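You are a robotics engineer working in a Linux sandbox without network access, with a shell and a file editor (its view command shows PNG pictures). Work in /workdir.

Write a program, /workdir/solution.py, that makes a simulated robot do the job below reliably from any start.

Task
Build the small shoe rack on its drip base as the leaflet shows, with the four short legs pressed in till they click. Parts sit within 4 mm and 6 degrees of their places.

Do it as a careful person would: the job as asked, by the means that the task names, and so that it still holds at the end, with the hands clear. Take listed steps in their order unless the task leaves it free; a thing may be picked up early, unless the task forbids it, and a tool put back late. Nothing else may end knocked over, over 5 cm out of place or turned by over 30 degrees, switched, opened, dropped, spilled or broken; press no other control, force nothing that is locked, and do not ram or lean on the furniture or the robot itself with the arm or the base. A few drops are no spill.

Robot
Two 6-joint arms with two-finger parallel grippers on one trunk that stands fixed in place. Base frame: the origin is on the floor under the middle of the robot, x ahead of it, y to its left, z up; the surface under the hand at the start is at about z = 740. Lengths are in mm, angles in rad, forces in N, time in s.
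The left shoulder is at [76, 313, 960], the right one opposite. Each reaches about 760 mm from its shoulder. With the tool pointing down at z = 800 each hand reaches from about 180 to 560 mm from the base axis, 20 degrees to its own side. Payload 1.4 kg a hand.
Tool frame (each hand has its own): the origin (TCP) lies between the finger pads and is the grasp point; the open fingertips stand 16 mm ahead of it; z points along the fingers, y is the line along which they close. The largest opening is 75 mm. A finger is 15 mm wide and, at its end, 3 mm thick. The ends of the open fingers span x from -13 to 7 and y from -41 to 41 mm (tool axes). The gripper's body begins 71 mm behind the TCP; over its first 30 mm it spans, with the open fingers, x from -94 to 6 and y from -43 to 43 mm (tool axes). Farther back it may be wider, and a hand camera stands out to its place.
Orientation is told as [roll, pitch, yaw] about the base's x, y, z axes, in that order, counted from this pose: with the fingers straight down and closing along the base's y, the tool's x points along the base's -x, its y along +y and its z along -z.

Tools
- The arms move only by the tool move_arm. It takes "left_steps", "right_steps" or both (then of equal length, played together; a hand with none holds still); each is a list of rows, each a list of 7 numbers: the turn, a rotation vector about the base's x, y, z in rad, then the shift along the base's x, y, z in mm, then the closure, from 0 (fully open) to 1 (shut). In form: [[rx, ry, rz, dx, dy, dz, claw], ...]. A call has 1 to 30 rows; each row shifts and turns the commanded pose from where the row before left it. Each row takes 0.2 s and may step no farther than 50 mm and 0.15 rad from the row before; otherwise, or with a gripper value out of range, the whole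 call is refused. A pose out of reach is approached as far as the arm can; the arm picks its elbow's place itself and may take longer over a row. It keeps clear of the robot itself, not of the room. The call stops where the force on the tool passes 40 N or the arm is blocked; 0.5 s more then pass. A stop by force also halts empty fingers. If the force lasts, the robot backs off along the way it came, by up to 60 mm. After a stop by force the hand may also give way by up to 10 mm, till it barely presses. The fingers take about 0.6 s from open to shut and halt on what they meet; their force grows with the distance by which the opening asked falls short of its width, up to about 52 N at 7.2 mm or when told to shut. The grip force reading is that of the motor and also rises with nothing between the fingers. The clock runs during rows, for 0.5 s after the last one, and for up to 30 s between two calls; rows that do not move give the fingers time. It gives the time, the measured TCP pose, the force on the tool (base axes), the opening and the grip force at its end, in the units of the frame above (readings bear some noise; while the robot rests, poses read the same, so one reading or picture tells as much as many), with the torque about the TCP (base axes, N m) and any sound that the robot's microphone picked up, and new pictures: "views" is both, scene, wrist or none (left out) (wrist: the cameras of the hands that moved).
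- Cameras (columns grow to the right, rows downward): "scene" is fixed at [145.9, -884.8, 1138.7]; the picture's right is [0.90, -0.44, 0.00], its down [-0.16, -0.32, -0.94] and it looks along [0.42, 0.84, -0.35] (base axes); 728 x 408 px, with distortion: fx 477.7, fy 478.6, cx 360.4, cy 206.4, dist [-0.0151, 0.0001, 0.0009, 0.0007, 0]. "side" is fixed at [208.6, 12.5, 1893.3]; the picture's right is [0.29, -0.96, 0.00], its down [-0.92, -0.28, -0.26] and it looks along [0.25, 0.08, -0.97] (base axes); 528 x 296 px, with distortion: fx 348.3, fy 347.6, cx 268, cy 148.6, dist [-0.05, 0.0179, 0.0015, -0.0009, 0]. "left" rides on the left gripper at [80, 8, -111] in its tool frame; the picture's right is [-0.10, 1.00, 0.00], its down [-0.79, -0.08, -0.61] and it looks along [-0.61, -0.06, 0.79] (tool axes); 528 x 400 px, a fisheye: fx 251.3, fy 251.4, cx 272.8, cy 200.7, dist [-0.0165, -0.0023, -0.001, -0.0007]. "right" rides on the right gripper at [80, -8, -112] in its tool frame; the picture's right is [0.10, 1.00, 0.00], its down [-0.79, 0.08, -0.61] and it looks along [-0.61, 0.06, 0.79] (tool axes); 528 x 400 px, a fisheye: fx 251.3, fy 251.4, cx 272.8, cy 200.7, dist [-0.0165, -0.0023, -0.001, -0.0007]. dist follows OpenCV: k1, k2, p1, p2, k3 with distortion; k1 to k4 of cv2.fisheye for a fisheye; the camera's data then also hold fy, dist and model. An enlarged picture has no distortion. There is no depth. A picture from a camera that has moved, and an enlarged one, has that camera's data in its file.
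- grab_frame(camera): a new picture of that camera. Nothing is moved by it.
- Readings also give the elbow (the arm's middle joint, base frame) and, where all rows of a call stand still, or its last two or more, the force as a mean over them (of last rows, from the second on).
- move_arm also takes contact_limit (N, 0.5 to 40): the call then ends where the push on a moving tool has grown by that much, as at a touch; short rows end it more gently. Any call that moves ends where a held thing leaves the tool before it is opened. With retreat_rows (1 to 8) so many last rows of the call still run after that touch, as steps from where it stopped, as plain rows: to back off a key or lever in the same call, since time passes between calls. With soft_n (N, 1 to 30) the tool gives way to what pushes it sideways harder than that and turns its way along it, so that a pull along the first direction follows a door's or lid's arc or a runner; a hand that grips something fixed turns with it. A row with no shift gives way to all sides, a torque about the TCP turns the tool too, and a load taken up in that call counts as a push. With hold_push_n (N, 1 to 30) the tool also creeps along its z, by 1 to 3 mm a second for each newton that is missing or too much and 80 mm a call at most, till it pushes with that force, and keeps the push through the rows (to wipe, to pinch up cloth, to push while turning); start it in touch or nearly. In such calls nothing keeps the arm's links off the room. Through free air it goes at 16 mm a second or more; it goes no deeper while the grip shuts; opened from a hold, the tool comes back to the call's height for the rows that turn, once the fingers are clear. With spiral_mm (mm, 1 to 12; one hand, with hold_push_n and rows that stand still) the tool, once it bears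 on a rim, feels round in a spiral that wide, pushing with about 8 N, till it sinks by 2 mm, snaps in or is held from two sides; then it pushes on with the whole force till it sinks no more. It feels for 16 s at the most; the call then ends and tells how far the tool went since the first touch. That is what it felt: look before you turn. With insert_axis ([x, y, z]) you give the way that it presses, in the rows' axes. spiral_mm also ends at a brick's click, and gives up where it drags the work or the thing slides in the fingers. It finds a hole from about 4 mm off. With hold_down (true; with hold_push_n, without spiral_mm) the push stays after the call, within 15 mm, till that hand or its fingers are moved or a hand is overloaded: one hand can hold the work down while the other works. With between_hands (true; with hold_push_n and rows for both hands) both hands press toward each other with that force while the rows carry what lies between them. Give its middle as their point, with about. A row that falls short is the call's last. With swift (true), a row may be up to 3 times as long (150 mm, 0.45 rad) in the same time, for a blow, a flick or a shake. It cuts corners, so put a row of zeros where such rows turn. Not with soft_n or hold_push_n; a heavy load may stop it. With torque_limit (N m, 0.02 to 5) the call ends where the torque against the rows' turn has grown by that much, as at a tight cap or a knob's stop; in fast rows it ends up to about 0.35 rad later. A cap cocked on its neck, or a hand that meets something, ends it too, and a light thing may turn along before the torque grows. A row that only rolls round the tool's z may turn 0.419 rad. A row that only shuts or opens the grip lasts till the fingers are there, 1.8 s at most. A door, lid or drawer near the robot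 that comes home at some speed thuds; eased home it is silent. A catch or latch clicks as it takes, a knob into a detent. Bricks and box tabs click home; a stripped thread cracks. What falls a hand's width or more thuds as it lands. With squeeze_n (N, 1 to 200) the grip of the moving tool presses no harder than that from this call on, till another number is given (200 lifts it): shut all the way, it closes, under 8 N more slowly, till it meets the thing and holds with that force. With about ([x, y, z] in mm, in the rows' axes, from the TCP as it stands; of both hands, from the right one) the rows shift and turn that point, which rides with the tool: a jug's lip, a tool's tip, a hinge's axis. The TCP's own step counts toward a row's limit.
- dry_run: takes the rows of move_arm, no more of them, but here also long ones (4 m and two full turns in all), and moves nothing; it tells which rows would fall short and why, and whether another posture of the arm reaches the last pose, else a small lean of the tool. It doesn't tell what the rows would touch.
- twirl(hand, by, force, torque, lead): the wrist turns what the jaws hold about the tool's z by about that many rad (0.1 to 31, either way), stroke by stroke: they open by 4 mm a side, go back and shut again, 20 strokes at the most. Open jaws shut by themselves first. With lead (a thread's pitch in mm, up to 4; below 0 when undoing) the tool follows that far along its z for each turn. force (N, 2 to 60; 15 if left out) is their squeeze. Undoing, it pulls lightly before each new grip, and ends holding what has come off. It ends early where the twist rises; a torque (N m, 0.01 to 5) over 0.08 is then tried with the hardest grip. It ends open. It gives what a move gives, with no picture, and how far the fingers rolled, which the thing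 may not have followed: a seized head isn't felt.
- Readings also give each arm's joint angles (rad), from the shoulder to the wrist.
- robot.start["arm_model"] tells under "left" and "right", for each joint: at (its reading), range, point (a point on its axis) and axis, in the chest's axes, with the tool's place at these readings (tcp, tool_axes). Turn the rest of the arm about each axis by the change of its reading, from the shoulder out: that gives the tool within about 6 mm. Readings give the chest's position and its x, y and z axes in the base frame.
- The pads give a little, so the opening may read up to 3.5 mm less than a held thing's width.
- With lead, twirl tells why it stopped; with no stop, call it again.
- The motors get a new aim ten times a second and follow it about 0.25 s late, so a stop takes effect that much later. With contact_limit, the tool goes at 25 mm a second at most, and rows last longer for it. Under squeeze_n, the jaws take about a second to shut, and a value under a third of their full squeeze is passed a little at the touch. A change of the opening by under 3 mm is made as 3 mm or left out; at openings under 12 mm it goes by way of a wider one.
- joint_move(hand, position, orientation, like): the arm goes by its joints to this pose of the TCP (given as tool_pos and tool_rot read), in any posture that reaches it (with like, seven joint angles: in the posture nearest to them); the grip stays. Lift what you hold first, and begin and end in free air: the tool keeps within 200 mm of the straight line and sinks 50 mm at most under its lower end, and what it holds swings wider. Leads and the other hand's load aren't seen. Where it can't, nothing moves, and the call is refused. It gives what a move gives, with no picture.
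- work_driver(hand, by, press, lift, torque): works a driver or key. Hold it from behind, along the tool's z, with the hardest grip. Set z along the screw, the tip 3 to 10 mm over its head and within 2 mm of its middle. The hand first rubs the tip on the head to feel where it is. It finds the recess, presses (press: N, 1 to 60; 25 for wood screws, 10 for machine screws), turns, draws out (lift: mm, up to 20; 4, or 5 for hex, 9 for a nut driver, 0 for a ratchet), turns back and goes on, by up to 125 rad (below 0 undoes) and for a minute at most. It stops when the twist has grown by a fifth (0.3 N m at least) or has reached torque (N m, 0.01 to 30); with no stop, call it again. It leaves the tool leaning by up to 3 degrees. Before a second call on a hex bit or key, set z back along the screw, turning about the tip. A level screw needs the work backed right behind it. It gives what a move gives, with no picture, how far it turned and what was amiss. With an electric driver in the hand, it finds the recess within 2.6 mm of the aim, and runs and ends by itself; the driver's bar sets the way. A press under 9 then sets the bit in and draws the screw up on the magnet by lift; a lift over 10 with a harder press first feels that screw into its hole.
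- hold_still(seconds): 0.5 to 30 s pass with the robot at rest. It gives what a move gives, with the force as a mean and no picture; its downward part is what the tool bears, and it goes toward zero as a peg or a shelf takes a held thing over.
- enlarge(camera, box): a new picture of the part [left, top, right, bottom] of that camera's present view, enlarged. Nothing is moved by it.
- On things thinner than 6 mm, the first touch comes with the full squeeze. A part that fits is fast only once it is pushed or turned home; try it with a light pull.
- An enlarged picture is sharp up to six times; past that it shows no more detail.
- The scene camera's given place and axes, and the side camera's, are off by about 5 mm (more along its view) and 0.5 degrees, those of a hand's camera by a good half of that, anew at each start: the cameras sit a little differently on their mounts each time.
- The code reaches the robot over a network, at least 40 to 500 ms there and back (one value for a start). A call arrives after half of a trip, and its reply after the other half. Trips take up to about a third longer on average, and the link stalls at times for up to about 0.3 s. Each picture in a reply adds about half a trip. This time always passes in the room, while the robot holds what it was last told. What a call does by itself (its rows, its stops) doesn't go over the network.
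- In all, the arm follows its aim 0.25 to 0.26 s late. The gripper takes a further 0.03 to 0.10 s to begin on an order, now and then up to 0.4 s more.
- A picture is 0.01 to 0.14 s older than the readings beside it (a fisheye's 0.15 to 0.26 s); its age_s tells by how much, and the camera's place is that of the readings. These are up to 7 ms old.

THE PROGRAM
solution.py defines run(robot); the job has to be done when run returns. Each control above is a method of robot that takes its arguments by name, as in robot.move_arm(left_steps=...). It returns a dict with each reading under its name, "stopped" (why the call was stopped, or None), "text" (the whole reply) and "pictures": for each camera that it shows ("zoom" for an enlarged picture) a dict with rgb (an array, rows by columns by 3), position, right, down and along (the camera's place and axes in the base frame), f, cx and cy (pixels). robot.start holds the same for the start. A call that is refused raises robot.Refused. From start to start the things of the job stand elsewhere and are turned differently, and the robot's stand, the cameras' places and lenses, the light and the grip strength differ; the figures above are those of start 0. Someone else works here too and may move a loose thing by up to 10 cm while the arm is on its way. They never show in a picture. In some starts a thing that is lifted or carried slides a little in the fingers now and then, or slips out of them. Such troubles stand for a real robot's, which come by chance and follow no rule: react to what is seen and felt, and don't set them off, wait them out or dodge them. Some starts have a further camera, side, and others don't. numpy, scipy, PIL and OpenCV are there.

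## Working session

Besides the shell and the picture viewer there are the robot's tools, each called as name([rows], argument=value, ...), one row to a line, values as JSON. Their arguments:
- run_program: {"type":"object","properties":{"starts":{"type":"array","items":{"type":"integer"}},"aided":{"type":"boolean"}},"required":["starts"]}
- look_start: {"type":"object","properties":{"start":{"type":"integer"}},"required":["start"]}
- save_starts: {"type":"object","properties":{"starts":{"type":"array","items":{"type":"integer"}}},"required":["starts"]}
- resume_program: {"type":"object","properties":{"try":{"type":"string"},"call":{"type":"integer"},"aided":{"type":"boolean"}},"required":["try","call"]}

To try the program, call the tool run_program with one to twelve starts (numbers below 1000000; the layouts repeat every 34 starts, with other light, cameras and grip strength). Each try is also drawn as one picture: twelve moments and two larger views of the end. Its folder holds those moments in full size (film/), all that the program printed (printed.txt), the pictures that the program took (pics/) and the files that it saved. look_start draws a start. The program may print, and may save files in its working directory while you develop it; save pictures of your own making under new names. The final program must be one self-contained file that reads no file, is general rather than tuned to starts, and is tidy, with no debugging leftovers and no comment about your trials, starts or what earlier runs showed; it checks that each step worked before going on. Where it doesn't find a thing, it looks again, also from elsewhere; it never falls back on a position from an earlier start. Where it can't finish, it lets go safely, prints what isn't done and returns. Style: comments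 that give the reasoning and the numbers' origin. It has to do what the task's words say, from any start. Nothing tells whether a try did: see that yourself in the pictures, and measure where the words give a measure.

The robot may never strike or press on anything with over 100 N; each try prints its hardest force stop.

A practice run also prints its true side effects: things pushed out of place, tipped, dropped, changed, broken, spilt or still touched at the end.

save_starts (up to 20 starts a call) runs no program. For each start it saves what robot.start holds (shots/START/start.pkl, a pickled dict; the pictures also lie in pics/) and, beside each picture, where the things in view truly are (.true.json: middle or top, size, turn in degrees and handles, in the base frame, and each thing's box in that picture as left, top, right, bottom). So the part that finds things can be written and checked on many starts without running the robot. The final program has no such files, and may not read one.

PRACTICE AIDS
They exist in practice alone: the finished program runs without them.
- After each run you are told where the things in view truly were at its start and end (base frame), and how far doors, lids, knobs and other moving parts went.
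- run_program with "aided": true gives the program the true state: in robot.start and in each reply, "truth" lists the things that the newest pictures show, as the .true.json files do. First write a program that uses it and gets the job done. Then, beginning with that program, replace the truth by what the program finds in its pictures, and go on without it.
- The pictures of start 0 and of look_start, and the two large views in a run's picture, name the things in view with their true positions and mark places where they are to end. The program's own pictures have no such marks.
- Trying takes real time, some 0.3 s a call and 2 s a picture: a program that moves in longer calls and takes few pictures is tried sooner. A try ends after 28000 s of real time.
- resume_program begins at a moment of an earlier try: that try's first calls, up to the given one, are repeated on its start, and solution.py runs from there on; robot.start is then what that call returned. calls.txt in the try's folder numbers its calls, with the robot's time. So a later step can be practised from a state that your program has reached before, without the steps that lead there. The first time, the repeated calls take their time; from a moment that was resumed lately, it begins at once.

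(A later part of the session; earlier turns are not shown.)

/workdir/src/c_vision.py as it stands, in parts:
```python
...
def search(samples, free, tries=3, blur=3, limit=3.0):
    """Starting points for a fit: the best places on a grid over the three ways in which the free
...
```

run_program(starts=[133,37,45,46,48,50], aided=true)

```text
start 133: the program ran to its end; ended at 2185 s after 843 calls; force stops 0; side effects: none; picture: runs/036_start133/film.png
truly, at the start (base frame, mm): drip base middle [607.0, -27.0, 754.0], turned 179.0 degrees; long post middle [621.0, 454.0, 811.0], turned -79.0 degrees; long post middle [630.0, 408.0, 811.0], turned -79.0 degrees; long post middle [638.0, 363.0, 811.0], turned -79.0 degrees; long post middle [647.0, 317.0, 811.0], turned -79.0 degrees; side bar middle [577.0, 205.0, 762.0], turned 85.0 degrees; side bar middle [324.0, 76.0, 762.0], turned -20.0 degrees; shelf rod middle [475.0, -239.0, 763.0], turned 1.0 degrees; shelf rod middle [476.0, -277.0, 763.0], turned 1.0 degrees; shelf rod middle [477.0, -315.0, 763.0], turned 1.0 degrees; side bar middle [398.0, 105.0, 762.0], turned 180.0 degrees; side bar middle [479.0, -178.0, 762.0], turned -87.0 degrees; shelf rod middle [478.0, -353.0, 763.0], turned 1.0 degrees; shelf rod middle [478.0, -391.0, 763.0], turned 1.0 degrees; shelf rod middle [479.0, -429.0, 763.0], turned 1.0 degrees; hoop handle middle [511.0, 363.0, 784.0], turned 11.0 degrees
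truly, at the end (base frame, mm): drip base middle [522.0, -23.0, 754.0], turned 139.0 degrees; long post middle [685.0, -72.0, 877.0], turned -80.0 degrees; long post middle [594.0, -178.0, 877.0], turned -87.0 degrees; long post middle [451.0, 132.0, 877.0], turned -115.0 degrees; long post middle [360.0, 26.0, 877.0], turned -114.0 degrees; side bar middle [640.0, -125.0, 944.0], turned 139.0 degrees; side bar middle [405.0, 79.0, 944.0], turned -41.0 degrees; shelf rod middle [523.0, -24.0, 817.0], turned -41.0 degrees; shelf rod middle [549.0, 7.0, 817.0], turned -41.0 degrees; shelf rod middle [521.0, -22.0, 951.0], turned -41.0 degrees; side bar middle [639.0, -125.0, 810.0], turned 139.0 degrees; side bar middle [405.0, 79.0, 810.0], turned -41.0 degrees; shelf rod middle [498.0, -54.0, 951.0], turned -41.0 degrees; shelf rod middle [496.0, -54.0, 817.0], turned -41.0 degrees; shelf rod middle [549.0, 6.0, 951.0], turned -41.0 degrees; hoop handle middle [640.0, -125.0, 984.0], turned -41.0 degrees
                                                                                                                                                                                                                                                                                                                                                                                                                                                                                                                                                                                                                                                                                                                                                                                                                                                                                                                                                                                                                                                                                                                                                                                                                                                                                                                                                                                                                                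                                                                                                                                                                                                                                                                                                                                                                                                                                                                                                                                                                                                                                                                                                                                                                                                                                                                                                                                                                                                                                                                                                                                                               DONE

start 37: the program ran to its end; ended at 3388 s after 1411 calls; force stops 0; side effects: none; picture: runs/036_start37/film.png
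truly, at the start (base frame, mm): drip base middle [700.0, -23.0, 754.0], turned -81.0 degrees; long post middle [647.0, 401.0, 811.0], turned -76.0 degrees; long post middle [658.0, 356.0, 811.0], turned -76.0 degrees; long post middle [669.0, 311.0, 811.0], turned -76.0 degrees; long post middle [680.0, 265.0, 811.0], turned -76.0 degrees; side bar middle [454.0, 72.0, 762.0], turned 0.0 degrees; side bar middle [438.0, -122.0, 762.0], turned -180.0 degrees; shelf rod middle [525.0, -308.0, 763.0], turned -2.0 degrees; shelf rod middle [524.0, -346.0, 763.0], turned -2.0 degrees; shelf rod middle [523.0, -384.0, 763.0], turned -2.0 degrees; side bar middle [517.0, 43.0, 762.0], turned 175.0 degrees; side bar middle [500.0, -168.0, 762.0], turned 162.0 degrees; shelf rod middle [522.0, -422.0, 763.0], turned -2.0 degrees; shelf rod middle [521.0, -460.0, 763.0], turned -2.0 degrees; shelf rod middle [520.0, -498.0, 763.0], turned -2.0 degrees; hoop handle middle [542.0, 303.0, 784.0], turned 14.0 degrees
truly, at the end (base frame, mm): drip base middle [627.0, -10.0, 754.0], turned -78.0 degrees; long post middle [646.0, 401.0, 811.0], turned -76.0 degrees; long post middle [657.0, 356.0, 811.0], turned -76.0 degrees; long post middle [669.0, 310.0, 811.0], turned -76.0 degrees; long post middle [680.0, 265.0, 811.0], turned -76.0 degrees; side bar middle [454.0, 72.0, 762.0], turned 0.0 degrees; side bar middle [596.0, 142.0, 810.0], turned -78.0 degrees; shelf rod middle [664.0, -3.0, 821.0], turned 100.0 degrees; shelf rod middle [655.0, -8.0, 826.0], turned 98.0 degrees; shelf rod middle [523.0, -384.0, 763.0], turned -2.0 degrees; side bar middle [487.0, 415.0, 762.0], turned -75.0 degrees; side bar middle [659.0, -161.0, 810.0], turned 102.0 degrees; shelf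 rod middle [522.0, -422.0, 763.0], turned -2.0 degrees; shelf rod middle [521.0, -460.0, 763.0], turned -2.0 degrees; shelf rod middle [520.0, -498.0, 763.0], turned -2.0 degrees; hoop handle middle [542.0, 303.0, 784.0], turned 14.0 degrees
                                                                                                                                                                                                                                                                                                                                                                                                                                                                                                                                                                                                                                                                                                                                                                                                                                                                                                                                                                                                                                                                                                                                                                                                                                                                                                                                                                                                                                                                                                                                                                                                                                                                                                                                                                                                                                                                                                                                                                                                                                                                                                                                                                                                                                             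                                                                                                                                                                                                                                                                                                                 DeadEnd('the fingers missed the rod')

start 45: the program ran to its end; ended at 3159 s after 1555 calls; force stops 0; side effects: none; picture: runs/036_start45/film.png
truly, at the start (base frame, mm): drip base middle [495.0, -71.0, 754.0], turned -85.0 degrees; long post middle [545.0, 424.0, 811.0], turned -67.0 degrees; long post middle [563.0, 381.0, 811.0], turned -67.0 degrees; long post middle [581.0, 338.0, 811.0], turned -67.0 degrees; long post middle [599.0, 295.0, 811.0], turned -67.0 degrees; side bar middle [309.0, 51.0, 762.0], turned -178.0 degrees; side bar middle [302.0, -154.0, 762.0], turned 174.0 degrees; shelf rod middle [452.0, -321.0, 763.0], turned 4.0 degrees; shelf rod middle [455.0, -358.0, 763.0], turned 4.0 degrees; shelf rod middle [457.0, -396.0, 763.0], turned 4.0 degrees; side bar middle [483.0, 151.0, 762.0], turned 95.0 degrees; side bar middle [354.0, -138.0, 762.0], turned -1.0 degrees; shelf rod middle [460.0, -434.0, 763.0], turned 4.0 degrees; shelf rod middle [463.0, -472.0, 763.0], turned 4.0 degrees; shelf rod middle [466.0, -510.0, 763.0], turned 4.0 degrees; hoop handle middle [457.0, 311.0, 784.0], turned 23.0 degrees
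truly, at the end (base frame, mm): drip base middle [495.0, -71.0, 754.0], turned -85.0 degrees; long post middle [545.0, 424.0, 811.0], turned -67.0 degrees; long post middle [563.0, 381.0, 811.0], turned -67.0 degrees; long post middle [581.0, 338.0, 811.0], turned -67.0 degrees; long post middle [599.0, 295.0, 811.0], turned -67.0 degrees; side bar middle [508.0, -225.0, 810.0], turned 95.0 degrees; side bar middle [302.0, -155.0, 762.0], turned 175.0 degrees; shelf rod middle [459.0, 29.0, 760.0], turned -20.0 degrees; shelf rod middle [454.0, -358.0, 763.0], turned 4.0 degrees; shelf rod middle [457.0, -396.0, 763.0], turned 4.0 degrees; side bar middle [482.0, 84.0, 810.0], turned 95.0 degrees; side bar middle [354.0, -138.0, 762.0], turned -1.0 degrees; shelf rod middle [460.0, -434.0, 763.0], turned 4.0 degrees; shelf rod middle [463.0, -471.0, 763.0], turned 4.0 degrees; shelf rod middle [466.0, -509.0, 763.0], turned 4.0 degrees; hoop handle middle [456.0, 311.0, 784.0], turned 23.0 degrees
                                                                                                                                                                                                                                                                                                                                                                                                                                                                                                                                                                                                                                                                                                                                                                                                                                                                                                                                                                                                                                                                                                                                                                                                                                                                                                                                                                                                                                       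                                                                                                                                                                                                                                                                                                                                                                                                                                                                                                                                                                                                                                                                                                                                                                                                                                                                                                                                                                                                                                                                                                      DeadEnd("the next part can't be brought to its place")

start 46: the program ran to its end; ended at 299 s after 138 calls; force stops 0; side effects: none; picture: runs/036_start46/film.png
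truly, at the start (base frame, mm): drip base middle [578.0, 80.0, 754.0], turned -83.0 degrees; long post middle [584.0, 490.0, 811.0], turned -103.0 degrees; long post middle [573.0, 445.0, 811.0], turned -103.0 degrees; long post middle [563.0, 399.0, 811.0], turned -103.0 degrees; long post middle [552.0, 354.0, 811.0], turned -103.0 degrees; side bar middle [337.0, 222.0, 762.0], turned -10.0 degrees; side bar middle [342.0, -8.0, 762.0], turned -173.0 degrees; shelf rod middle [578.0, -183.0, 763.0], turned 0.0 degrees; shelf rod middle [577.0, -221.0, 763.0], turned 0.0 degrees; shelf rod middle [577.0, -259.0, 763.0], turned 0.0 degrees; side bar middle [413.0, 210.0, 762.0], turned -179.0 degrees; side bar middle [404.0, -27.0, 762.0], turned 7.0 degrees; shelf rod middle [577.0, -297.0, 763.0], turned 0.0 degrees; shelf rod middle [577.0, -335.0, 763.0], turned 0.0 degrees; shelf rod middle [576.0, -373.0, 763.0], turned 0.0 degrees; hoop handle middle [446.0, 451.0, 784.0], turned -13.0 degrees
truly, at the end (base frame, mm): drip base middle [578.0, 80.0, 754.0], turned -83.0 degrees; long post middle [584.0, 490.0, 811.0], turned -103.0 degrees; long post middle [573.0, 445.0, 811.0], turned -103.0 degrees; long post middle [563.0, 399.0, 811.0], turned -103.0 degrees; long post middle [552.0, 354.0, 811.0], turned -103.0 degrees; side bar middle [337.0, 222.0, 762.0], turned -10.0 degrees; side bar middle [342.0, -8.0, 762.0], turned -173.0 degrees; shelf rod middle [578.0, -183.0, 763.0], turned 0.0 degrees; shelf rod middle [577.0, -221.0, 763.0], turned 0.0 degrees; shelf rod middle [577.0, -259.0, 763.0], turned 0.0 degrees; side bar middle [411.0, 206.0, 762.0], turned -177.0 degrees; side bar middle [404.0, -27.0, 762.0], turned 7.0 degrees; shelf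 rod middle [577.0, -297.0, 763.0], turned 0.0 degrees; shelf rod middle [577.0, -335.0, 763.0], turned 0.0 degrees; shelf rod middle [576.0, -373.0, 763.0], turned 0.0 degrees; hoop handle middle [446.0, 451.0, 784.0], turned -13.0 degrees
                                                                                                                                                                                                                                                                                                                                                                                                                                                                                                                                                                                                                                                                                                                                                                                                                                                                                                                                                                                                                                                                                                                                                                                                                                                                                                                                                                                                                                                                                                                                                                                                                                                                                                                                                                                                                                                                                                                                                                                                                                                                                                                                                                                                                                               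                                                                                                                                                                                                                                                                                                     DeadEnd('no hand can bring a leg to its place')

start 48: the program ran to its end; ended at 970 s after 411 calls; force stops 0; side effects: none; picture: runs/036_start48/film.png
truly, at the start (base frame, mm): drip base middle [617.0, -41.0, 754.0], turned -76.0 degrees; long post middle [576.0, 370.0, 811.0], turned -93.0 degrees; long post middle [574.0, 323.0, 811.0], turned -93.0 degrees; long post middle [571.0, 276.0, 811.0], turned -93.0 degrees; long post middle [568.0, 230.0, 811.0], turned -93.0 degrees; side bar middle [379.0, 105.0, 762.0], turned 3.0 degrees; side bar middle [386.0, -166.0, 762.0], turned -163.0 degrees; shelf rod middle [501.0, -327.0, 763.0], turned -2.0 degrees; shelf rod middle [499.0, -365.0, 763.0], turned -2.0 degrees; shelf rod middle [498.0, -403.0, 763.0], turned -2.0 degrees; side bar middle [447.0, 75.0, 762.0], turned -175.0 degrees; side bar middle [448.0, -155.0, 762.0], turned 0.0 degrees; shelf rod middle [496.0, -441.0, 763.0], turned -2.0 degrees; shelf rod middle [495.0, -479.0, 763.0], turned -2.0 degrees; shelf rod middle [493.0, -517.0, 763.0], turned -2.0 degrees; hoop handle middle [447.0, 307.0, 784.0], turned -3.0 degrees
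truly, at the end (base frame, mm): drip base middle [616.0, -41.0, 754.0], turned -76.0 degrees; long post middle [575.0, 367.0, 811.0], turned -93.0 degrees; long post middle [572.0, 321.0, 811.0], turned -93.0 degrees; long post middle [569.0, 274.0, 811.0], turned -93.0 degrees; long post middle [528.0, 192.0, 746.0], turned -93.0 degrees; side bar middle [379.0, 105.0, 762.0], turned 3.0 degrees; side bar middle [578.0, 109.0, 810.0], turned -76.0 degrees; shelf rod middle [656.0, -32.0, 817.0], turned 104.0 degrees; shelf rod middle [617.0, -42.0, 817.0], turned 104.0 degrees; shelf rod middle [498.0, -402.0, 763.0], turned -2.0 degrees; side bar middle [654.0, -191.0, 810.0], turned 104.0 degrees; side bar middle [448.0, -155.0, 762.0], turned 0.0 degrees; shelf rod middle [496.0, -440.0, 763.0], turned -2.0 degrees; shelf rod middle [577.0, -49.0, 817.0], turned 104.0 degrees; shelf rod middle [493.0, -516.0, 763.0], turned -2.0 degrees; hoop handle middle [446.0, 305.0, 784.0], turned -3.0 degrees
                                                                                                                                                                                                                                                                                                                                                                                                                                                                                                                                                                                                                                                                                                                                                                                                                                                                                                                                                                                                                                                                                                                                                                                                                                                                                                                                                                                                                                  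                                                                                                                                                                                                                                                                                                                                                                                                                                                                                                                                                                                                                                                                                                                                                                                                                                                                                                                                                                                                                                                                                                                 DeadEnd('no hand can bring a post to its place')

start 50: the program ran to its end; ended at 1383 s after 541 calls; force stops 0; side effects: none; picture: runs/036_start50/film.png
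truly, at the start (base frame, mm): drip base middle [605.0, -75.0, 754.0], turned -91.0 degrees; long post middle [614.0, 413.0, 811.0], turned -87.0 degrees; long post middle [617.0, 366.0, 811.0], turned -87.0 degrees; long post middle [619.0, 320.0, 811.0], turned -87.0 degrees; long post middle [622.0, 273.0, 811.0], turned -87.0 degrees; side bar middle [291.0, -159.0, 762.0], turned 180.0 degrees; side bar middle [345.0, -148.0, 762.0], turned 175.0 degrees; shelf rod middle [517.0, -322.0, 763.0], turned -8.0 degrees; shelf rod middle [511.0, -359.0, 763.0], turned -8.0 degrees; shelf rod middle [506.0, -397.0, 763.0], turned -8.0 degrees; side bar middle [379.0, 121.0, 762.0], turned -159.0 degrees; side bar middle [451.0, -131.0, 762.0], turned -13.0 degrees; shelf rod middle [500.0, -435.0, 763.0], turned -8.0 degrees; shelf rod middle [495.0, -472.0, 763.0], turned -8.0 degrees; shelf rod middle [490.0, -510.0, 763.0], turned -8.0 degrees; hoop handle middle [493.0, 336.0, 784.0], turned 3.0 degrees
truly, at the end (base frame, mm): drip base middle [605.0, -75.0, 754.0], turned -91.0 degrees; long post middle [614.0, 413.0, 811.0], turned -87.0 degrees; long post middle [677.0, 79.0, 877.0], turned -106.0 degrees; long post middle [673.0, -231.0, 877.0], turned 164.0 degrees; long post middle [537.0, 81.0, 877.0], turned -68.0 degrees; side bar middle [607.0, 80.0, 810.0], turned -91.0 degrees; side bar middle [603.0, -230.0, 810.0], turned 89.0 degrees; shelf rod middle [605.0, -76.0, 817.0], turned 89.0 degrees; shelf rod middle [645.0, -77.0, 817.0], turned 89.0 degrees; shelf rod middle [506.0, -397.0, 763.0], turned -8.0 degrees; side bar middle [379.0, 121.0, 762.0], turned -159.0 degrees; side bar middle [451.0, -131.0, 762.0], turned -13.0 degrees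; shelf rod middle [500.0, -434.0, 763.0], turned -8.0 degrees; shelf rod middle [565.0, -73.0, 817.0], turned 89.0 degrees; shelf rod middle [490.0, -510.0, 763.0], turned -8.0 degrees; hoop handle middle [493.0, 336.0, 784.0], turned 3.0 degrees
                                                                                                                                                                                                                                                                                                                                                                                                                                                                                                                                                                                                                                                                                                                                                                                                                                                                                                                                                                                                                                                                                                                                                                                                                                                                                                                                                                                                                                                                                                                                                                                                                                                                                                                                                                                                                                                                                                                                                                                                                                                                                                                                                                                                                                        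                                                                                                                                                                                                                                                                                                                         DeadEnd("the post can't be found")
```

```bash
cd /workdir; for s in 133 37 45 46 48 50; do echo "#### $s"; grep -E "Trying anew|INSPECT|hunt|!! [^h]" runs/036_start$s/printed.txt | sed -E 's/ cpu [0-9]+//' | cut -c1-130 | uniq -c | awk '{k=$2" "$3; if(k==p && $2=="hunt"){last=$0;n++}else{if(last)print last" ("n")";last="";n=0;print};p=k}END{if(last)print last" ("n")"}' | head -40; done
```

```text
#### 133
      1    [134] !! stopped in row 4 (right hand): the arm was blocked; the commanded pose is now the measured one
      1    [157] !! stopped in row 4 (right hand): the arm was blocked (hand on something outside); the commanded pose is now the measured
      1    [181] !! stopped in row 4 (right hand): the arm was blocked (hand on something outside); the commanded pose is now the measured
      2 Trying anew: the bar stands elsewhere than it seemed.
      1 INSPECT l0.75/1 l0.49/2 l0.71/0 l0.72/0 b0.77/88 b0.62/103 r0.77/76 r0.71/53 r0.74/80 p0.70/27 p0.79/13 p0.51/9 p0.60/8 b0.81/127 
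#### 37
      1    [109] !! INJECTED DROP of leg at [727.0, -138.0, 839.1] 0.0
      1 Trying anew: the leg slipped out of the fingers.
      1    hunt leg at [758.0 -129.2 741.7] z[-0.3 -0.2 0.9] y[0.9 0.2 0.4] hit 5/11 agreed 0 lead 1
      1    hunt leg at [724.9 -145.6 759.1] z[0.2 -0.0 1.0] y[-0.3 -1.0 0.0] hit 117/160 agreed 2 lead 51 (2)
      1    [287] !! INJECTED DROP of bar at [663.1, -156.7, 855.6] 0.0
      1 Trying anew: the bar slipped out of the fingers.
      1    hunt bar at [579.7 -173.1 806.4] z[0.8 0.1 0.6] y[0.6 0.2 -0.8] hit 18/26 agreed 0 lead 2
      1    hunt bar at [658.9 -158.3 827.6] z[-0.4 -0.1 -0.9] y[0.9 0.2 -0.5] hit 256/551 agreed 3 lead 13 (4)
      2 Trying anew: the bar isn't where it was.
      1    [393] !! INJECTED DROP of bar at [600.4, 139.0, 878.9] 0.0
      1 Trying anew: the bar slipped out of the fingers.
      1    hunt bar at [553.9 141.2 832.5] z[-0.8 -0.4 -0.5] y[0.6 0.0 -0.8] hit 16/38 agreed 0 lead 1
      1    hunt bar at [594.3 145.2 788.9] z[-0.0 0.0 1.0] y[1.0 0.2 -0.0] hit 402/598 agreed 2 lead 41 (6)
      1 Trying anew: the rod doesn't sit in its place.
      1    [526] !! INJECTED DROP of rod at [657.6, 34.3, 855.5] 0.0
      1 Trying anew: the rod slipped out of the fingers.
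      1    hunt rod at [666.3 -5.9 856.6] z[-0.3 0.0 1.0] y[0.2 -1.0 0.1] hit 30/54 agreed 0 lead 10
      1    hunt rod at [667.5 10.8 818.8] z[-1.0 -0.2 0.1] y[0.2 -1.0 0.0] hit 230/364 agreed 2 lead 85 (6)
      6 Trying anew: the rod doesn't go in.
      1 Trying anew: the rod doesn't sit in its place.
      1    [1151] !! INJECTED DROP of rod at [616.7, 27.5, 863.8] 0.0
      1 Trying anew: the rod slipped out of the fingers.
      1    hunt rod at [634.6 68.1 897.2] z[-0.8 -0.6 0.3] y[-0.1 0.5 0.8] hit 17/32 agreed 0 lead 5
      1    hunt rod at [580.4 644.4 875.6] z[0.7 -0.7 0.3] y[-0.5 -0.1 0.9] hit 88/174 agreed 2 lead 22 (12)
      1 Trying anew: no free way for the left arm.
      1 Trying anew: the rod isn't where it was.
      1    hunt rod at [512.3 571.5 871.7] z[0.9 -0.3 -0.2] y[0.0 -0.6 0.8] hit 23/36 agreed 0 lead 9
      1    hunt rod at [653.9 652.9 755.2] z[0.0 -1.0 -0.0] y[-1.0 -0.0 0.1] hit 154/353 agreed 2 lead 13 (2)
     16 Trying anew: the fingers missed the rod.
#### 45
      1 Trying anew: the bar stands elsewhere than it seemed.
     18 Trying anew: the rod doesn't go in.
      1    [1550] !! REFUSED joint_move it found no way there; nothing moved
#### 46
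      1    [83] !! INJECTED DROP of leg at [440.1, 357.1, 911.5] 0.0
      1 Trying anew: the leg slipped out of the fingers.
      1    hunt leg at [533.3 339.3 744.3] z[-0.4 -0.6 0.6] y[0.9 -0.2 0.4] hit 5/9 agreed 0 lead 1
      1    hunt leg at [512.8 335.8 749.5] z[1.0 -0.2 -0.1] y[-0.1 -0.4 -0.9] hit 105/150 agreed 2 lead 48 (3)
     19 Trying anew: no hand can bring a leg to its place.
#### 48
      1    [354] !! INJECTED DROP of post at [604.4, 158.6, 980.9] 0.0
      1 Trying anew: the post slipped out of the fingers.
      1    hunt post at [672.4 702.7 740.0] z[-0.4 -0.8 0.5] y[0.9 -0.4 0.1] hit 4/15 agreed 0 lead -2
      1    hunt post at [464.9 198.1 746.0] z[1.0 -0.1 -0.0] y[-0.0 -0.9 0.5] hit 222/295 agreed 2 lead 110 (4)
     19 Trying anew: no hand can bring a post to its place.
#### 50
      1    [167] !! INJECTED DROP of bar at [591.8, 35.1, 872.8] 0.0
      1 Trying anew: the bar slipped out of the fingers.
      1    hunt bar at [516.2 37.6 826.7] z[-0.9 -0.0 -0.5] y[-0.5 -0.3 0.8] hit 15/33 agreed 0 lead 0
      1    hunt bar at [590.6 38.7 751.4] z[0.0 -0.0 1.0] y[1.0 -0.2 -0.0] hit 308/418 agreed 2 lead 24 (2)
      1    [215] !! INJECTED DROP of bar at [578.1, -197.0, 870.5] 0.0
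      1 Trying anew: the bar slipped out of the fingers.
      1    hunt bar at [522.7 -224.5 828.8] z[-1.0 0.2 -0.3] y[0.3 0.2 -0.9] hit 14/36 agreed 0 lead 0
      1    hunt bar at [565.9 -206.1 746.0] z[-0.0 0.0 1.0] y[-1.0 0.0 -0.0] hit 307/410 agreed 2 lead 28 (2)
      1    [430] !! INJECTED DROP of post at [539.2, 76.8, 963.0] 0.0
      1 Trying anew: the post slipped out of the fingers.
      1    hunt post at [541.0 78.8 864.2] z[-0.0 -0.1 1.0] y[0.5 0.9 0.1] hit 13/19 agreed 0 lead 6
      1    hunt post at [542.9 79.1 856.0] z[0.1 -0.0 1.0] y[0.5 0.9 -0.0] hit 163/300 agreed 2 lead 49 (2)
      1 Trying anew: the fingers missed the post.
      1    [475] !! stopped in row 11 (right hand): the held thing left the tool; the commanded pose is now the measured one
      1 Trying anew: the post slipped out of the fingers.
      1    hunt post at [272.9 379.1 740.1] z[0.1 -0.7 0.7] y[-0.1 0.7 0.7] hit 8/13 agreed 0 lead 3
      1    hunt post at [275.4 381.6 742.0] z[-0.1 -0.6 0.8] y[-0.1 0.8 0.6] hit 76/152 agreed 2 lead 19 (2)
      1 Trying anew: the post isn't where it was.
      1    hunt post at [641.3 54.1 786.7] z[-0.5 0.1 0.8] y[-0.7 0.5 -0.5] hit 9/11 agreed 0 lead 5
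      1    hunt post at [550.3 103.4 928.6] z[-0.0 -0.0 -1.0] y[-0.3 0.9 -0.0] hit 123/285 agreed 1 lead 14 (15)
```

```bash
cd /workdir && f=runs/036_start45/printed.txt; grep -nE "^==|Trying anew|PLACED|vs truth" $f | head -24 | cut -c1-150; n=$(grep -n "stands elsewhere" $f | head -1 | cut -d: -f1); sed -n "$((n-12)),$((n+14))p" $f | cut -c1-200
```

```text
184:   vs truth base [2.4 -0.8] -0.6
185:   vs truth leaflet [-8.3 -1.3] 0.3
186:   vs truth rest [0.1 -3.5] 0.1
187:   vs truth bar [3.0 -0.9] -0.2
188:   vs truth holder [3.0 -1.1] -0.3
189:   vs truth bar [2.9 -1.1] -0.3
190:   vs truth bar [3.1 -0.0] -0.3
191:   vs truth bar [2.5 -1.0] 0.1
193:== leg cost 0.9 right [ 0.  0. 42.] z[ 0.77  0.   -0.64] 
203:Trying anew: the bar stands elsewhere than it seemed.
207:== leg cost 2.2 right [ 0.  0. 42.] z[ 0.87  0.   -0.5 ] 
239:== leg cost 0.8 left [ 0.  0. 42.] z[ 0.64  0.   -0.77] 
275:== leg cost 1.1 left [ 0.  0. 42.] z[ 0.77  0.   -0.64] 
314:== leg cost 0.9 left [ 0.  0. 42.] z[ 0.5   0.   -0.87] 
348:== bar cost 3.3 right [ 0.  0. 27.] z[ 0.   -0.5  -0.87] 
379:    * PLACED bar 0.62 [ 0.  -0.2  0.5] [-0.3 -0.2  0.2]
381:== bar cost 0.9 left [ 0.  0. 27.] z[ 0.    0.5  -0.87] 
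423:    * PLACED bar 0.69 [0.4 0.5 0.2] [0.3 0.5 0.2]
425:== rod cost 0.7 right [-0. -1.  3.] z[ 0.    0.34 -0.94] 
532:Trying anew: the rod doesn't go in.
536:== rod cost 0.3 right [-0. -1.  3.] z[ 0.    0.34 -0.94] 
627:Trying anew: the rod doesn't go in.
631:== rod cost 1.4 right [-0. -1.  3.] z[ 0.    0.34 -0.94] 
718:Trying anew: the rod doesn't go in.
   vs truth bar [2.5 -1.0] 0.1
CHECKPOINT call 23 t 66.2 pics 12 cpu 29
== leg cost 0.9 right [ 0.  0. 42.] z[ 0.77  0.   -0.64] 
    [25] open r 26 -> 25.9 [-1.1 0.4 0.1 0.1 0.1 -0.5]
    [26] open r 26 -> 25.9 [0.0 0.0 0.0 0.0 0.0 0.0]
    [26] go r [409.7 190.2 824.0] err [-2.2 -1.3 0.3 -0.3 0.5 -0.4] q [ 0.96  0.88  1.4   0.01 -0.03 -0.07] t 79.3
      find hand wide [410. 187.] -128 hit 207/475 worst 0.44
      find bar 0.59 [550. 146.] -82 hit 53/87 worst 0.61
      find bar 0.54 [497. 145.] 118 hit 27/116 worst 0.23
      find bar 0.47 [470. 119.] -54 hit 13/110 worst 0.12
      find bar 0.45 [551. 146.] -82 hit 54/87 worst 0.62
      find hand fit [410. 187.] -128 hit 316/430 worst 0.00
Trying anew: the bar stands elsewhere than it seemed.
    [28] relax l [0.8 -1.8 -0.2 -0.2 -0.2 -0.3] bias [0.2 0.4 0.8 0.2 -0.1 0.2] F [1. 1. 0.]
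    [29] relax r [0.7 -0.7 0.2 -0.0 0.1 -0.1] bias [0.4 1.4 0.6 -0.1 -0.1 -0.0] F [-1. -2.  0.]
CHECKPOINT call 29 t 83.3 pics 13 cpu 32
== leg cost 2.2 right [ 0.  0. 42.] z[ 0.87  0.   -0.5 ] 
    [29] open r 26 -> 25.9 [0.0 0.0 0.0 0.0 0.0 0.0]
    [30] open r 26 -> 25.9 [0.0 0.0 0.0 0.0 0.0 0.0]
    [30] go r [385.3 242.8 812.0] err [0.0 1.6 0.3 0.0 -0.1 0.1] q [ 1.12  1.    1.33 -0.18 -0.39 -0.29] t 87.5
      find hand fit [385. 245.] -142 hit 260/345 worst 0.00
  [31] look9 x2 r[0.1 0.4 -1.6 -0.1 -0.2 -0.1] holder:0.73[-0.4 0.3 0.0 0.0 0.0 -0.1] leg:0.74[-0.5 0.4 0.0 0.0 -0.0 -0.1] base:0.71[-0.0 -0.0 0.0 0.0 0.0 -0.0] 0.8s
    [32] line r [390.1 247.2 808.0] err [-0.0 -0.7 -0.8 -0.4 0.2 0.1] F [-1. -2.  1.] 
    [33] line r [403.9 257.4 797.6] err [-0.0 0.7 1.4 0.3 -0.1 -0.2] F [-2. -4. -0.] 
    [34] line r [417.7 268.3 788.0] err [-0.1 0.2 0.7 0.1 0.0 -0.3] F [-2. -4.  2.] 
    [35] open r 0 -> 10.6 [0.6 0.4 1.0 -0.1 -0.0 0.2]
    [36] line r [418.1 268.8 823.7] err [-0.5 -2.1 -9.3 -0.8 0.3 0.1] F [ 0.  0. -1.] 
```

```bash
cd /workdir && f=runs/036_start45/printed.txt; sed -n "425,490p" $f | grep -v "find hand fit" | cut -c1-230
```

```text
== rod cost 0.7 right [-0. -1.  3.] z[ 0.    0.34 -0.94] 
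    [192] open r 24 -> 24.0 [1.3 2.8 0.9 0.2 -0.4 0.2]
    [193] open r 24 -> 24.0 [0.0 0.0 0.0 0.0 0.0 0.0]
    [193] go r [451.7 -322.7 797.8] err [-0.6 -0.5 0.1 0.0 0.4 -0.3] q [-0.06  0.53  1.92  0.37  0.04  0.09] t 469.0
  [194] look23 x1 r[1.0 0.4 0.3 0.0 -0.2 0.0] rest:-1.00[-0.6 -0.7 0.0 0.0 0.0 -0.0] rod:0.64[-0.9 -0.8 0.0 0.0 0.0 -0.0] base:0.86[-0.2 0.2 0.0 0.0 0.0 0.1] 0.8s
    [195] line r [450.8 -321.9 797.8] err [-0.2 -0.7 -1.8 -0.1 -0.0 -0.0] F [ 2. -1. -2.] 
    [196] line r [450.7 -322.2 780.9] err [0.6 1.1 1.5 -0.0 -0.0 0.2] F [ 1. -0.  1.] 
    [197] line r [450.8 -321.9 765.8] err [-1.1 0.2 0.5 -0.2 -0.1 -0.0] F [1. 1. 1.] 
    [198] open r 0 -> 9.0 [-0.6 -0.4 -0.8 0.0 0.2 -0.1]
    [199] line r [449.1 -322.1 791.6] err [-0.6 -0.2 -2.0 0.1 0.4 -0.0] F [-1.  0. -2.] 
    [200] go r [536.3 -76.5 853.4] err [-0.6 -1.6 -1.4 0.2 0.9 -0.1] q [0.49 0.63 1.61 0.33 0.08 1.2 ] t 484.3
    [201] shake r [536.3 -76.5 853.4] err [-0.2 -0.4 -0.6 -0.1 0.3 0.0] F [-1. -0. -0.] ()
    [202] open l 0 -> 0.0 [0.0 -0.2 2.1 -0.1 -0.3 -0.1]
    [203] open l 0 -> 0.0 [0.0 0.0 0.0 0.0 0.0 0.0]
    [203] go l [489.7 79.8 902.3] err [-1.0 0.3 0.8 0.0 0.1 0.1] q [-0.29  0.39  1.96 -0.07 -0.45  0.39] t 493.3
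  [207] look24 x4 r[-0.9 1.3 1.2 0.2 0.0 0.1] l[-1.2 -0.6 0.6 0.1 -0.1 -0.1] bar:0.72[-1.2 0.8 -0.0 -0.2 1.3 -0.2] bar:0.59[0.4 0.3 -0.3 0.4 -0.1 -0.1] base:0.58[-0.2 -0.1 0.0 0.0 0.0 -0.1] held 0.85[-1.1 0.2 0.0 0.1 0.1 0.2] 3.3s
    * rod [-0.1 -5.2 41.6] [-0.3 -5.6 25.2] -> [-0.8 -3.9 42.6] [-0.8 -4.3 26.7]
    [208] line r [536.1 -76.4 847.3] err [0.7 -0.1 1.8 0.1 -0.4 0.3] F [-1.  0.  0.] 
    [209] shake r [536.1 -76.4 847.3] err [-2.7 -0.8 -4.4 -0.3 0.7 0.1] F [-1. -0. -0.] ()
    [210] shake r [536.1 -76.4 847.3] err [1.1 -0.9 -0.3 -0.0 0.1 -0.1] F [-2. -1. -0.] ()
    [211] shake r [536.1 -76.4 847.3] err [0.1 1.0 0.6 0.0 -0.1 0.1] F [-1.  0. -0.] ()
    [212] line r [536.1 -76.4 831.3] err [1.8 1.3 6.2 0.5 -1.0 -0.0] F [-1.  0.  1.] 
    [213] line r [535.6 -68.9 831.3] err [1.5 0.3 6.1 0.5 -0.8 -0.1] F [-1. -1. -0.] 
    [214] line r [535.6 -69.5 823.2] err [2.2 1.0 5.9 0.5 -0.8 -0.1] F [-0. -0.  1.] 
    [215] shake r [535.8 -71.5 826.1] err [1.6 2.7 1.0 1.0 -0.4 -0.3] F [-1.  0.  0.] ((0, 0, -3),)
  [218] look25 x3 r[-0.4 1.4 0.5 0.2 -0.1 0.1] l[-1.0 -1.3 -2.3 0.1 0.3 -0.3] bar:0.73[0.2 -0.4 -0.4 -0.1 -0.5 -0.0] bar:0.63[-0.4 0.5 0.2 -0.1 1.2 -0.1] base:0.52[-0.1 -0.3 0.0 0.0 0.0 -0.1] held 0.76[-2.4 0.2 -0.6 0.1 -0.2 0.3] 
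    * in [0.3 5.2 5.4] [ 0.8  5.1 13.3]
    [219] relax r [0.6 -0.1 0.5 0.1 -0.1 -0.1] bias [2.5 1.3 5.2 0.9 -0.2 -0.1] F [-2. -0. -1.]
    [220] line r [537.5 -67.5 852.2] err [-0.8 0.2 -1.5 -0.2 0.3 0.1] F [ 1.  0. -1.] 
    [221] shake r [537.2 -77.5 852.5] err [0.5 -1.8 0.9 0.1 0.1 -0.2] F [-3. -0. -0.] ()
    [221] open l 0 -> 0.0 [0.0 0.0 0.0 0.0 0.0 0.0]
    [222] open l 0 -> 0.0 [0.0 0.0 0.0 0.0 0.0 0.0]
    [222] go l [519.6 132.0 899.8] err [-0.4 0.5 -0.6 0.1 -0.0 0.0] q [-0.45  0.62  1.36  0.77  0.48  0.84] t 530.3
  [225] look26 x3 r[-0.3 0.5 -0.1 -0.0 -0.0 0.1] l[-0.9 -0.4 1.6 0.0 -0.1 0.0] bar:-1.00[1.1 -0.1 0.1 0.4 -0.9 -0.1] bar:0.48[0.1 -0.7 0.0 -0.1 -1.0 -0.2] base:0.68[0.3 -0.1 0.0 0.0 0.0 0.0] held 0.90[-2.6 0.2 -0.8 0.1 0.1 0.4] 2.
    * rod [-0.1 -6.6 42.9] [ 0.8 -7.  27. ] -> [-1.1 -6.4 43.7] [ 1.3 -6.9 26.3]
    [226] line r [537.2 -77.2 846.3] err [1.4 1.8 4.1 0.3 -0.5 0.1] F [-0. -1.  0.] 
    [227] shake r [537.2 -77.2 846.3] err [-2.7 1.0 -2.0 -0.2 0.3 0.2] F [-0. -1. -1.] ()
    [228] shake r [537.2 -77.2 846.3] err [1.3 -0.5 -0.5 0.0 0.0 0.0] F [ 1.  0. -0.] ()
    [229] shake r [537.2 -77.2 846.3] err [0.2 0.8 -0.6 0.0 0.0 0.0] F [0. 1. 0.] ()
    [230] line r [537.2 -77.2 830.3] err [2.6 1.4 6.9 0.5 -0.8 -0.0] F [1. 1. 1.] 
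    [231] line r [536.6 -69.7 830.3] err [1.8 0.9 7.0 0.6 -0.8 -0.2] F [-1. -1.  2.] 
    [232] line r [536.6 -70.2 822.2] err [2.5 1.7 7.4 0.4 -0.9 -0.2] F [-2.  0.  3.] 
    [233] shake r [536.8 -72.2 826.6] err [1.8 2.7 1.7 0.8 -0.6 -0.7] F [-0. -0.  2.] ((0, 0, -3),)
  [235] look27 x2 r[-0.1 0.2 0.1 0.1 -0.0 -0.1] l[1.1 -0.8 -1.0 -0.3 0.1 -0.2] bar:-1.00[-0.0 -0.0 0.0 0.0 0.0 0.0] bar:0.53[-0.2 -0.0 -0.2 -0.2 0.0 -0.1] base:0.70[-0.0 0.1 0.0 0.0 0.0 0.0] held 0.90[-2.6 0.2 -0.2 0.2 0.4 0.5] 1.
    * in [-0.2  2.9  8.1] [ 4.8  2.9 11.6]
    [236] relax r [0.3 0.4 1.0 -0.0 -0.1 -0.1] bias [2.5 0.7 5.2 0.8 -0.2 -0.0] F [-2. -1. -0.]
    [237] line r [538.8 -69.0 852.5] err [-0.4 -0.7 -1.2 0.0 0.3 0.0] F [-0.  0. -3.] 
    [238] shake r [536.9 -77.3 852.7] err [1.5 -0.0 1.8 -0.0 -0.2 -0.1] F [ 2.  2. -2.] ()
    [238] open l 0 -> 0.0 [0.0 0.0 0.0 0.0 0.0 0.0]
    [239] open l 0 -> 0.0 [0.0 0.0 0.0 0.0 0.0 0.0]
    [239] go l [550.4 160.5 829.3] err [0.0 -2.0 1.6 0.1 -0.2 -0.2] q [-0.3   0.73  1.47  0.49  0.24  0.82] t 564.0
  [242] look28 x3 r[-0.4 -0.2 -0.3 -0.1 0.0 0.1] l[0.2 -0.1 0.9 -0.3 0.1 -0.1] bar:-1.00[-0.2 -0.1 0.0 -0.0 -0.0 -0.0] bar:0.63[0.4 0.8 -0.0 0.3 -0.4 0.2] base:0.65[-0.2 -0.2 0.0 0.0 0.0 -0.0] held 0.81[-2.1 0.3 -0.3 0.1 -0.6 0.3]
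    * rod [ 1.1 -4.9 44. ] [ 1.9 -5.3 27.6] -> [ 2.5 -5.4 41.7] [-1.2 -5.6 28.9]
    [243] line r [537.3 -77.0 846.9] err [1.4 -0.5 3.8 0.6 -0.3 -0.0] F [ 0. -0.  0.] 
    [244] shake r [537.3 -77.0 846.9] err [-1.0 0.4 -2.8 -0.2 0.4 0.1] F [-1. -1.  0.] ()
```

```bash
cd /workdir && cat > tmp/t54.py <<'EOF'
import glob,re,numpy as np
for f in sorted(glob.glob('runs/03[0-9]_start*/printed.txt')):
    L=open(f).read().split('\n');out={}
    kind=None
    for i,l in enumerate(L):
        m=re.match(r'\s+\* (rod|leg|post|bar|handle) ',l)
        if m and i+1<len(L) and 'line' in L[i+1]:
            j=i+2
            while j<len(L) and 'shake' in L[j]: j+=1
            mm=re.search(r'line (\w) \[.*?\] err \[(.*?)\]',L[j]) if j<len(L) else None
            if mm: out.setdefault(mm[1]+('rod' if m[1]=='rod' else ''),[]).append(float(mm[2].split()[2]))
    if out: print(f[5:-12],*[f"{k}: {np.median(v):.1f} ({np.min(v):.1f}..{np.max(v):.1f}) n{len(v)} |" for k,v in sorted(out.items())])
EOF
python3 tmp/t54.py
```

```text
034_start11 l: 5.0 (0.1..7.4) n4 | r: 4.4 (1.4..7.3) n4 | rrod: 2.3 (2.0..3.1) n3 |
034_start19 l: 6.1 (6.1..6.1) n1 | r: 4.9 (4.9..4.9) n1 |
034_start43 l: 6.3 (-0.6..10.4) n7 | r: 5.5 (5.0..6.1) n2 | rrod: 4.5 (3.3..7.4) n5 |
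036_start133 l: 0.5 (-0.9..8.2) n7 | r: 6.0 (0.6..8.1) n10 | rrod: 3.3 (1.2..3.8) n6 |
036_start37 l: 5.9 (2.3..7.9) n3 | lrod: 4.2 (-0.3..7.3) n16 | r: 7.2 (5.5..10.7) n3 | rrod: 6.2 (2.0..9.3) n15 |
036_start45 l: 2.3 (0.4..7.4) n4 | lrod: 8.7 (6.3..10.9) n24 | r: 3.6 (1.0..6.2) n2 | rrod: 6.7 (4.2..8.4) n48 |
036_start46 r: 7.8 (7.8..7.8) n1 |
036_start48 l: 5.0 (1.9..6.2) n3 | r: 6.9 (3.3..7.2) n3 | rrod: 3.1 (1.9..5.7) n5 |
036_start50 l: 7.3 (7.2..9.2) n4 | r: 4.0 (0.9..6.7) n4 | rrod: 4.2 (2.2..7.5) n3 |
```

```bash
cd /workdir && f=runs/036_start133/printed.txt; n=$(grep -n "arm was blocked" $f | head -1 | cut -d: -f1); sed -n "$((n-12)),$((n+5))p" $f | grep -v "find hand fit"| cut -c1-180; echo ...; grep -nE "^== (drag|rest)|\* drag|elsewhere" $f | cut -c1-150;  n=$(grep -n "elsewhere" $f | head -1 | cut -d: -f1); sed -n "$((n-10)),$((n))p" $f | cut -c1-180
```

```text
  [124] look19 x2 r[-0.4 0.6 -0.1 -0.0 0.0 0.0] l[-0.7 0.1 2.8 0.6 0.5 -0.4] base:0.52[-0.3 -0.2 0.0 0.0 0.0 -0.1] held 0.75[0.4 0.0 -4.3 -0.0 1.2 0.1] 1.1s
    * leg [-2.4 -0.3 29. ] -> [-0.6  0.4 29.8]
    [125] line r [695.1 -67.8 825.3] err [1.5 -0.1 4.1 -0.1 -0.5 0.0] F [-2. -0.  1.] 
    [126] shake r [695.1 -67.8 825.3] err [0.0 1.1 -1.5 0.1 0.2 0.2] F [ 4.  2. -0.] ()
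    [127] shake r [695.1 -67.8 825.3] err [-2.6 0.5 -2.7 -0.1 0.5 -0.1] F [-2. -1.  0.] ()
    [128] shake r [695.1 -67.8 825.3] err [1.5 -0.1 2.6 0.0 -0.2 0.1] F [ 0.  0. -0.] ()
    [129] line r [695.1 -67.8 808.3] err [1.7 -0.0 8.0 0.1 -0.8 -0.2] F [-1. -1.  2.] 
    [130] shake r [695.1 -67.8 813.3] err [-1.3 0.1 -1.4 0.1 -0.2 0.1] F [-2. -1.  1.] ((0, 0, -3),)
    [131] shake r [695.1 -67.8 808.9] err [-2.1 0.5 -10.9 0.3 -0.4 0.0] F [ 1.  0. -0.] ((0, 0, -5),)
    [132] shake r [695.1 -67.8 797.3] err [-2.2 1.4 -1.6 0.4 -1.0 0.0] F [-4. -2.  7.] ((0, 0, -7),)
    [133] line r [692.9 -66.4 795.7] err [1.6 -0.4 -1.3 0.6 -1.6 -0.2] F [-2. -1. 10.] (0, 0, -10)
   [134] !! stopped in row 4 (right hand): the arm was blocked; the commanded pose is now the measured one
    * in [-3.5 -6.5  1.2]
    [135] relax r [0.1 0.2 0.4 0.0 -0.1 0.0] bias [0.0 0.0 0.0 0.0 0.0 0.0] F [0. 0. 1.]
    [136] line r [697.0 -66.7 831.4] err [-0.2 -0.2 -6.6 -0.1 0.2 -0.1] F [ 2.  1. -0.] 
    [137] shake r [695.1 -67.8 831.3] err [-2.1 1.1 -1.5 -0.1 0.3 0.0] F [-4. -2.  0.] ()
    [137] open l 0 -> 0.0 [0.0 0.0 0.0 0.0 0.0 0.0]
...
199:== restage bar cost 1.1 right [ 0.  0. 27.] z[ 0.    0.5  -0.87] -> [ 395. -175.] -75
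222:== restage bar cost 1.3 right [ 0.  0. 27.] z[ 0.   -0.5  -0.87] -> [319. 200.] 165
247:== drag cost 0.8 right [158.  73.  34.] z[-0.38 -0.32 -0.87] -> [527. -30.] 139
260:    * drag [3.2 4.  0.  0.  0.  2. ]
263:    * drag [1.1 9.3 0.  0.  0.  2.2]
266:    * drag [-1.3  8.6  0.   0.   0.   3. ]
269:    * drag [-1.1 10.8  0.   0.   0.   4.6]
272:    * drag [-0.7 18.1  0.   0.   0.   5.9]
275:    * drag [-4.3 22.   0.   0.   0.   4.6]
278:    * drag [-5.6 17.2  0.   0.   0.   3.1]
281:    * drag [-0.3 13.3  0.   0.   0.   2.9]
284:    * drag [-1.4  8.2  0.   0.   0.   1.3]
287:    * drag [-1.3  7.9  0.   0.   0.   1.2]
523:Trying anew: the bar stands elsewhere than it seemed.
596:Trying anew: the bar stands elsewhere than it seemed.
934:== restage bar cost 1.9 left [ 0.  0. 27.] z[ 0.   -0.5  -0.87] -> [370. 275.] 150
    [260] open r 0 -> 0.0 [0.3 -0.3 2.1 0.0 -0.5 0.1]
    [261] open r 0 -> 0.0 [0.0 0.0 0.0 0.0 0.0 0.0]
    [261] go r [448.3 16.0 803.1] err [-1.7 -1.7 2.7 -0.3 0.1 -0.0] q [ 0.5   0.7   1.98 -0.21  0.36 -1.68] t 687.6
      find bar 0.42 [326.  74.] 160 hit 30/41 worst 0.72
      find bar 0.38 [313.  39.] -21 hit 21/42 worst 0.49
      find grip wide [452. 128.] 153 hit 69/140 worst 0.49
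      find grip wide [452. 128.] 153 hit 69/140 worst 0.51
      find hand wide [451. 128.] 153 hit 703/1051 worst 0.67
      find hand fit [451. 128.] 153 hit 351/476 worst 0.00
      find hand fit [448.  13.] 124 hit 236/300 worst 0.00
Trying anew: the bar stands elsewhere than it seemed.
```

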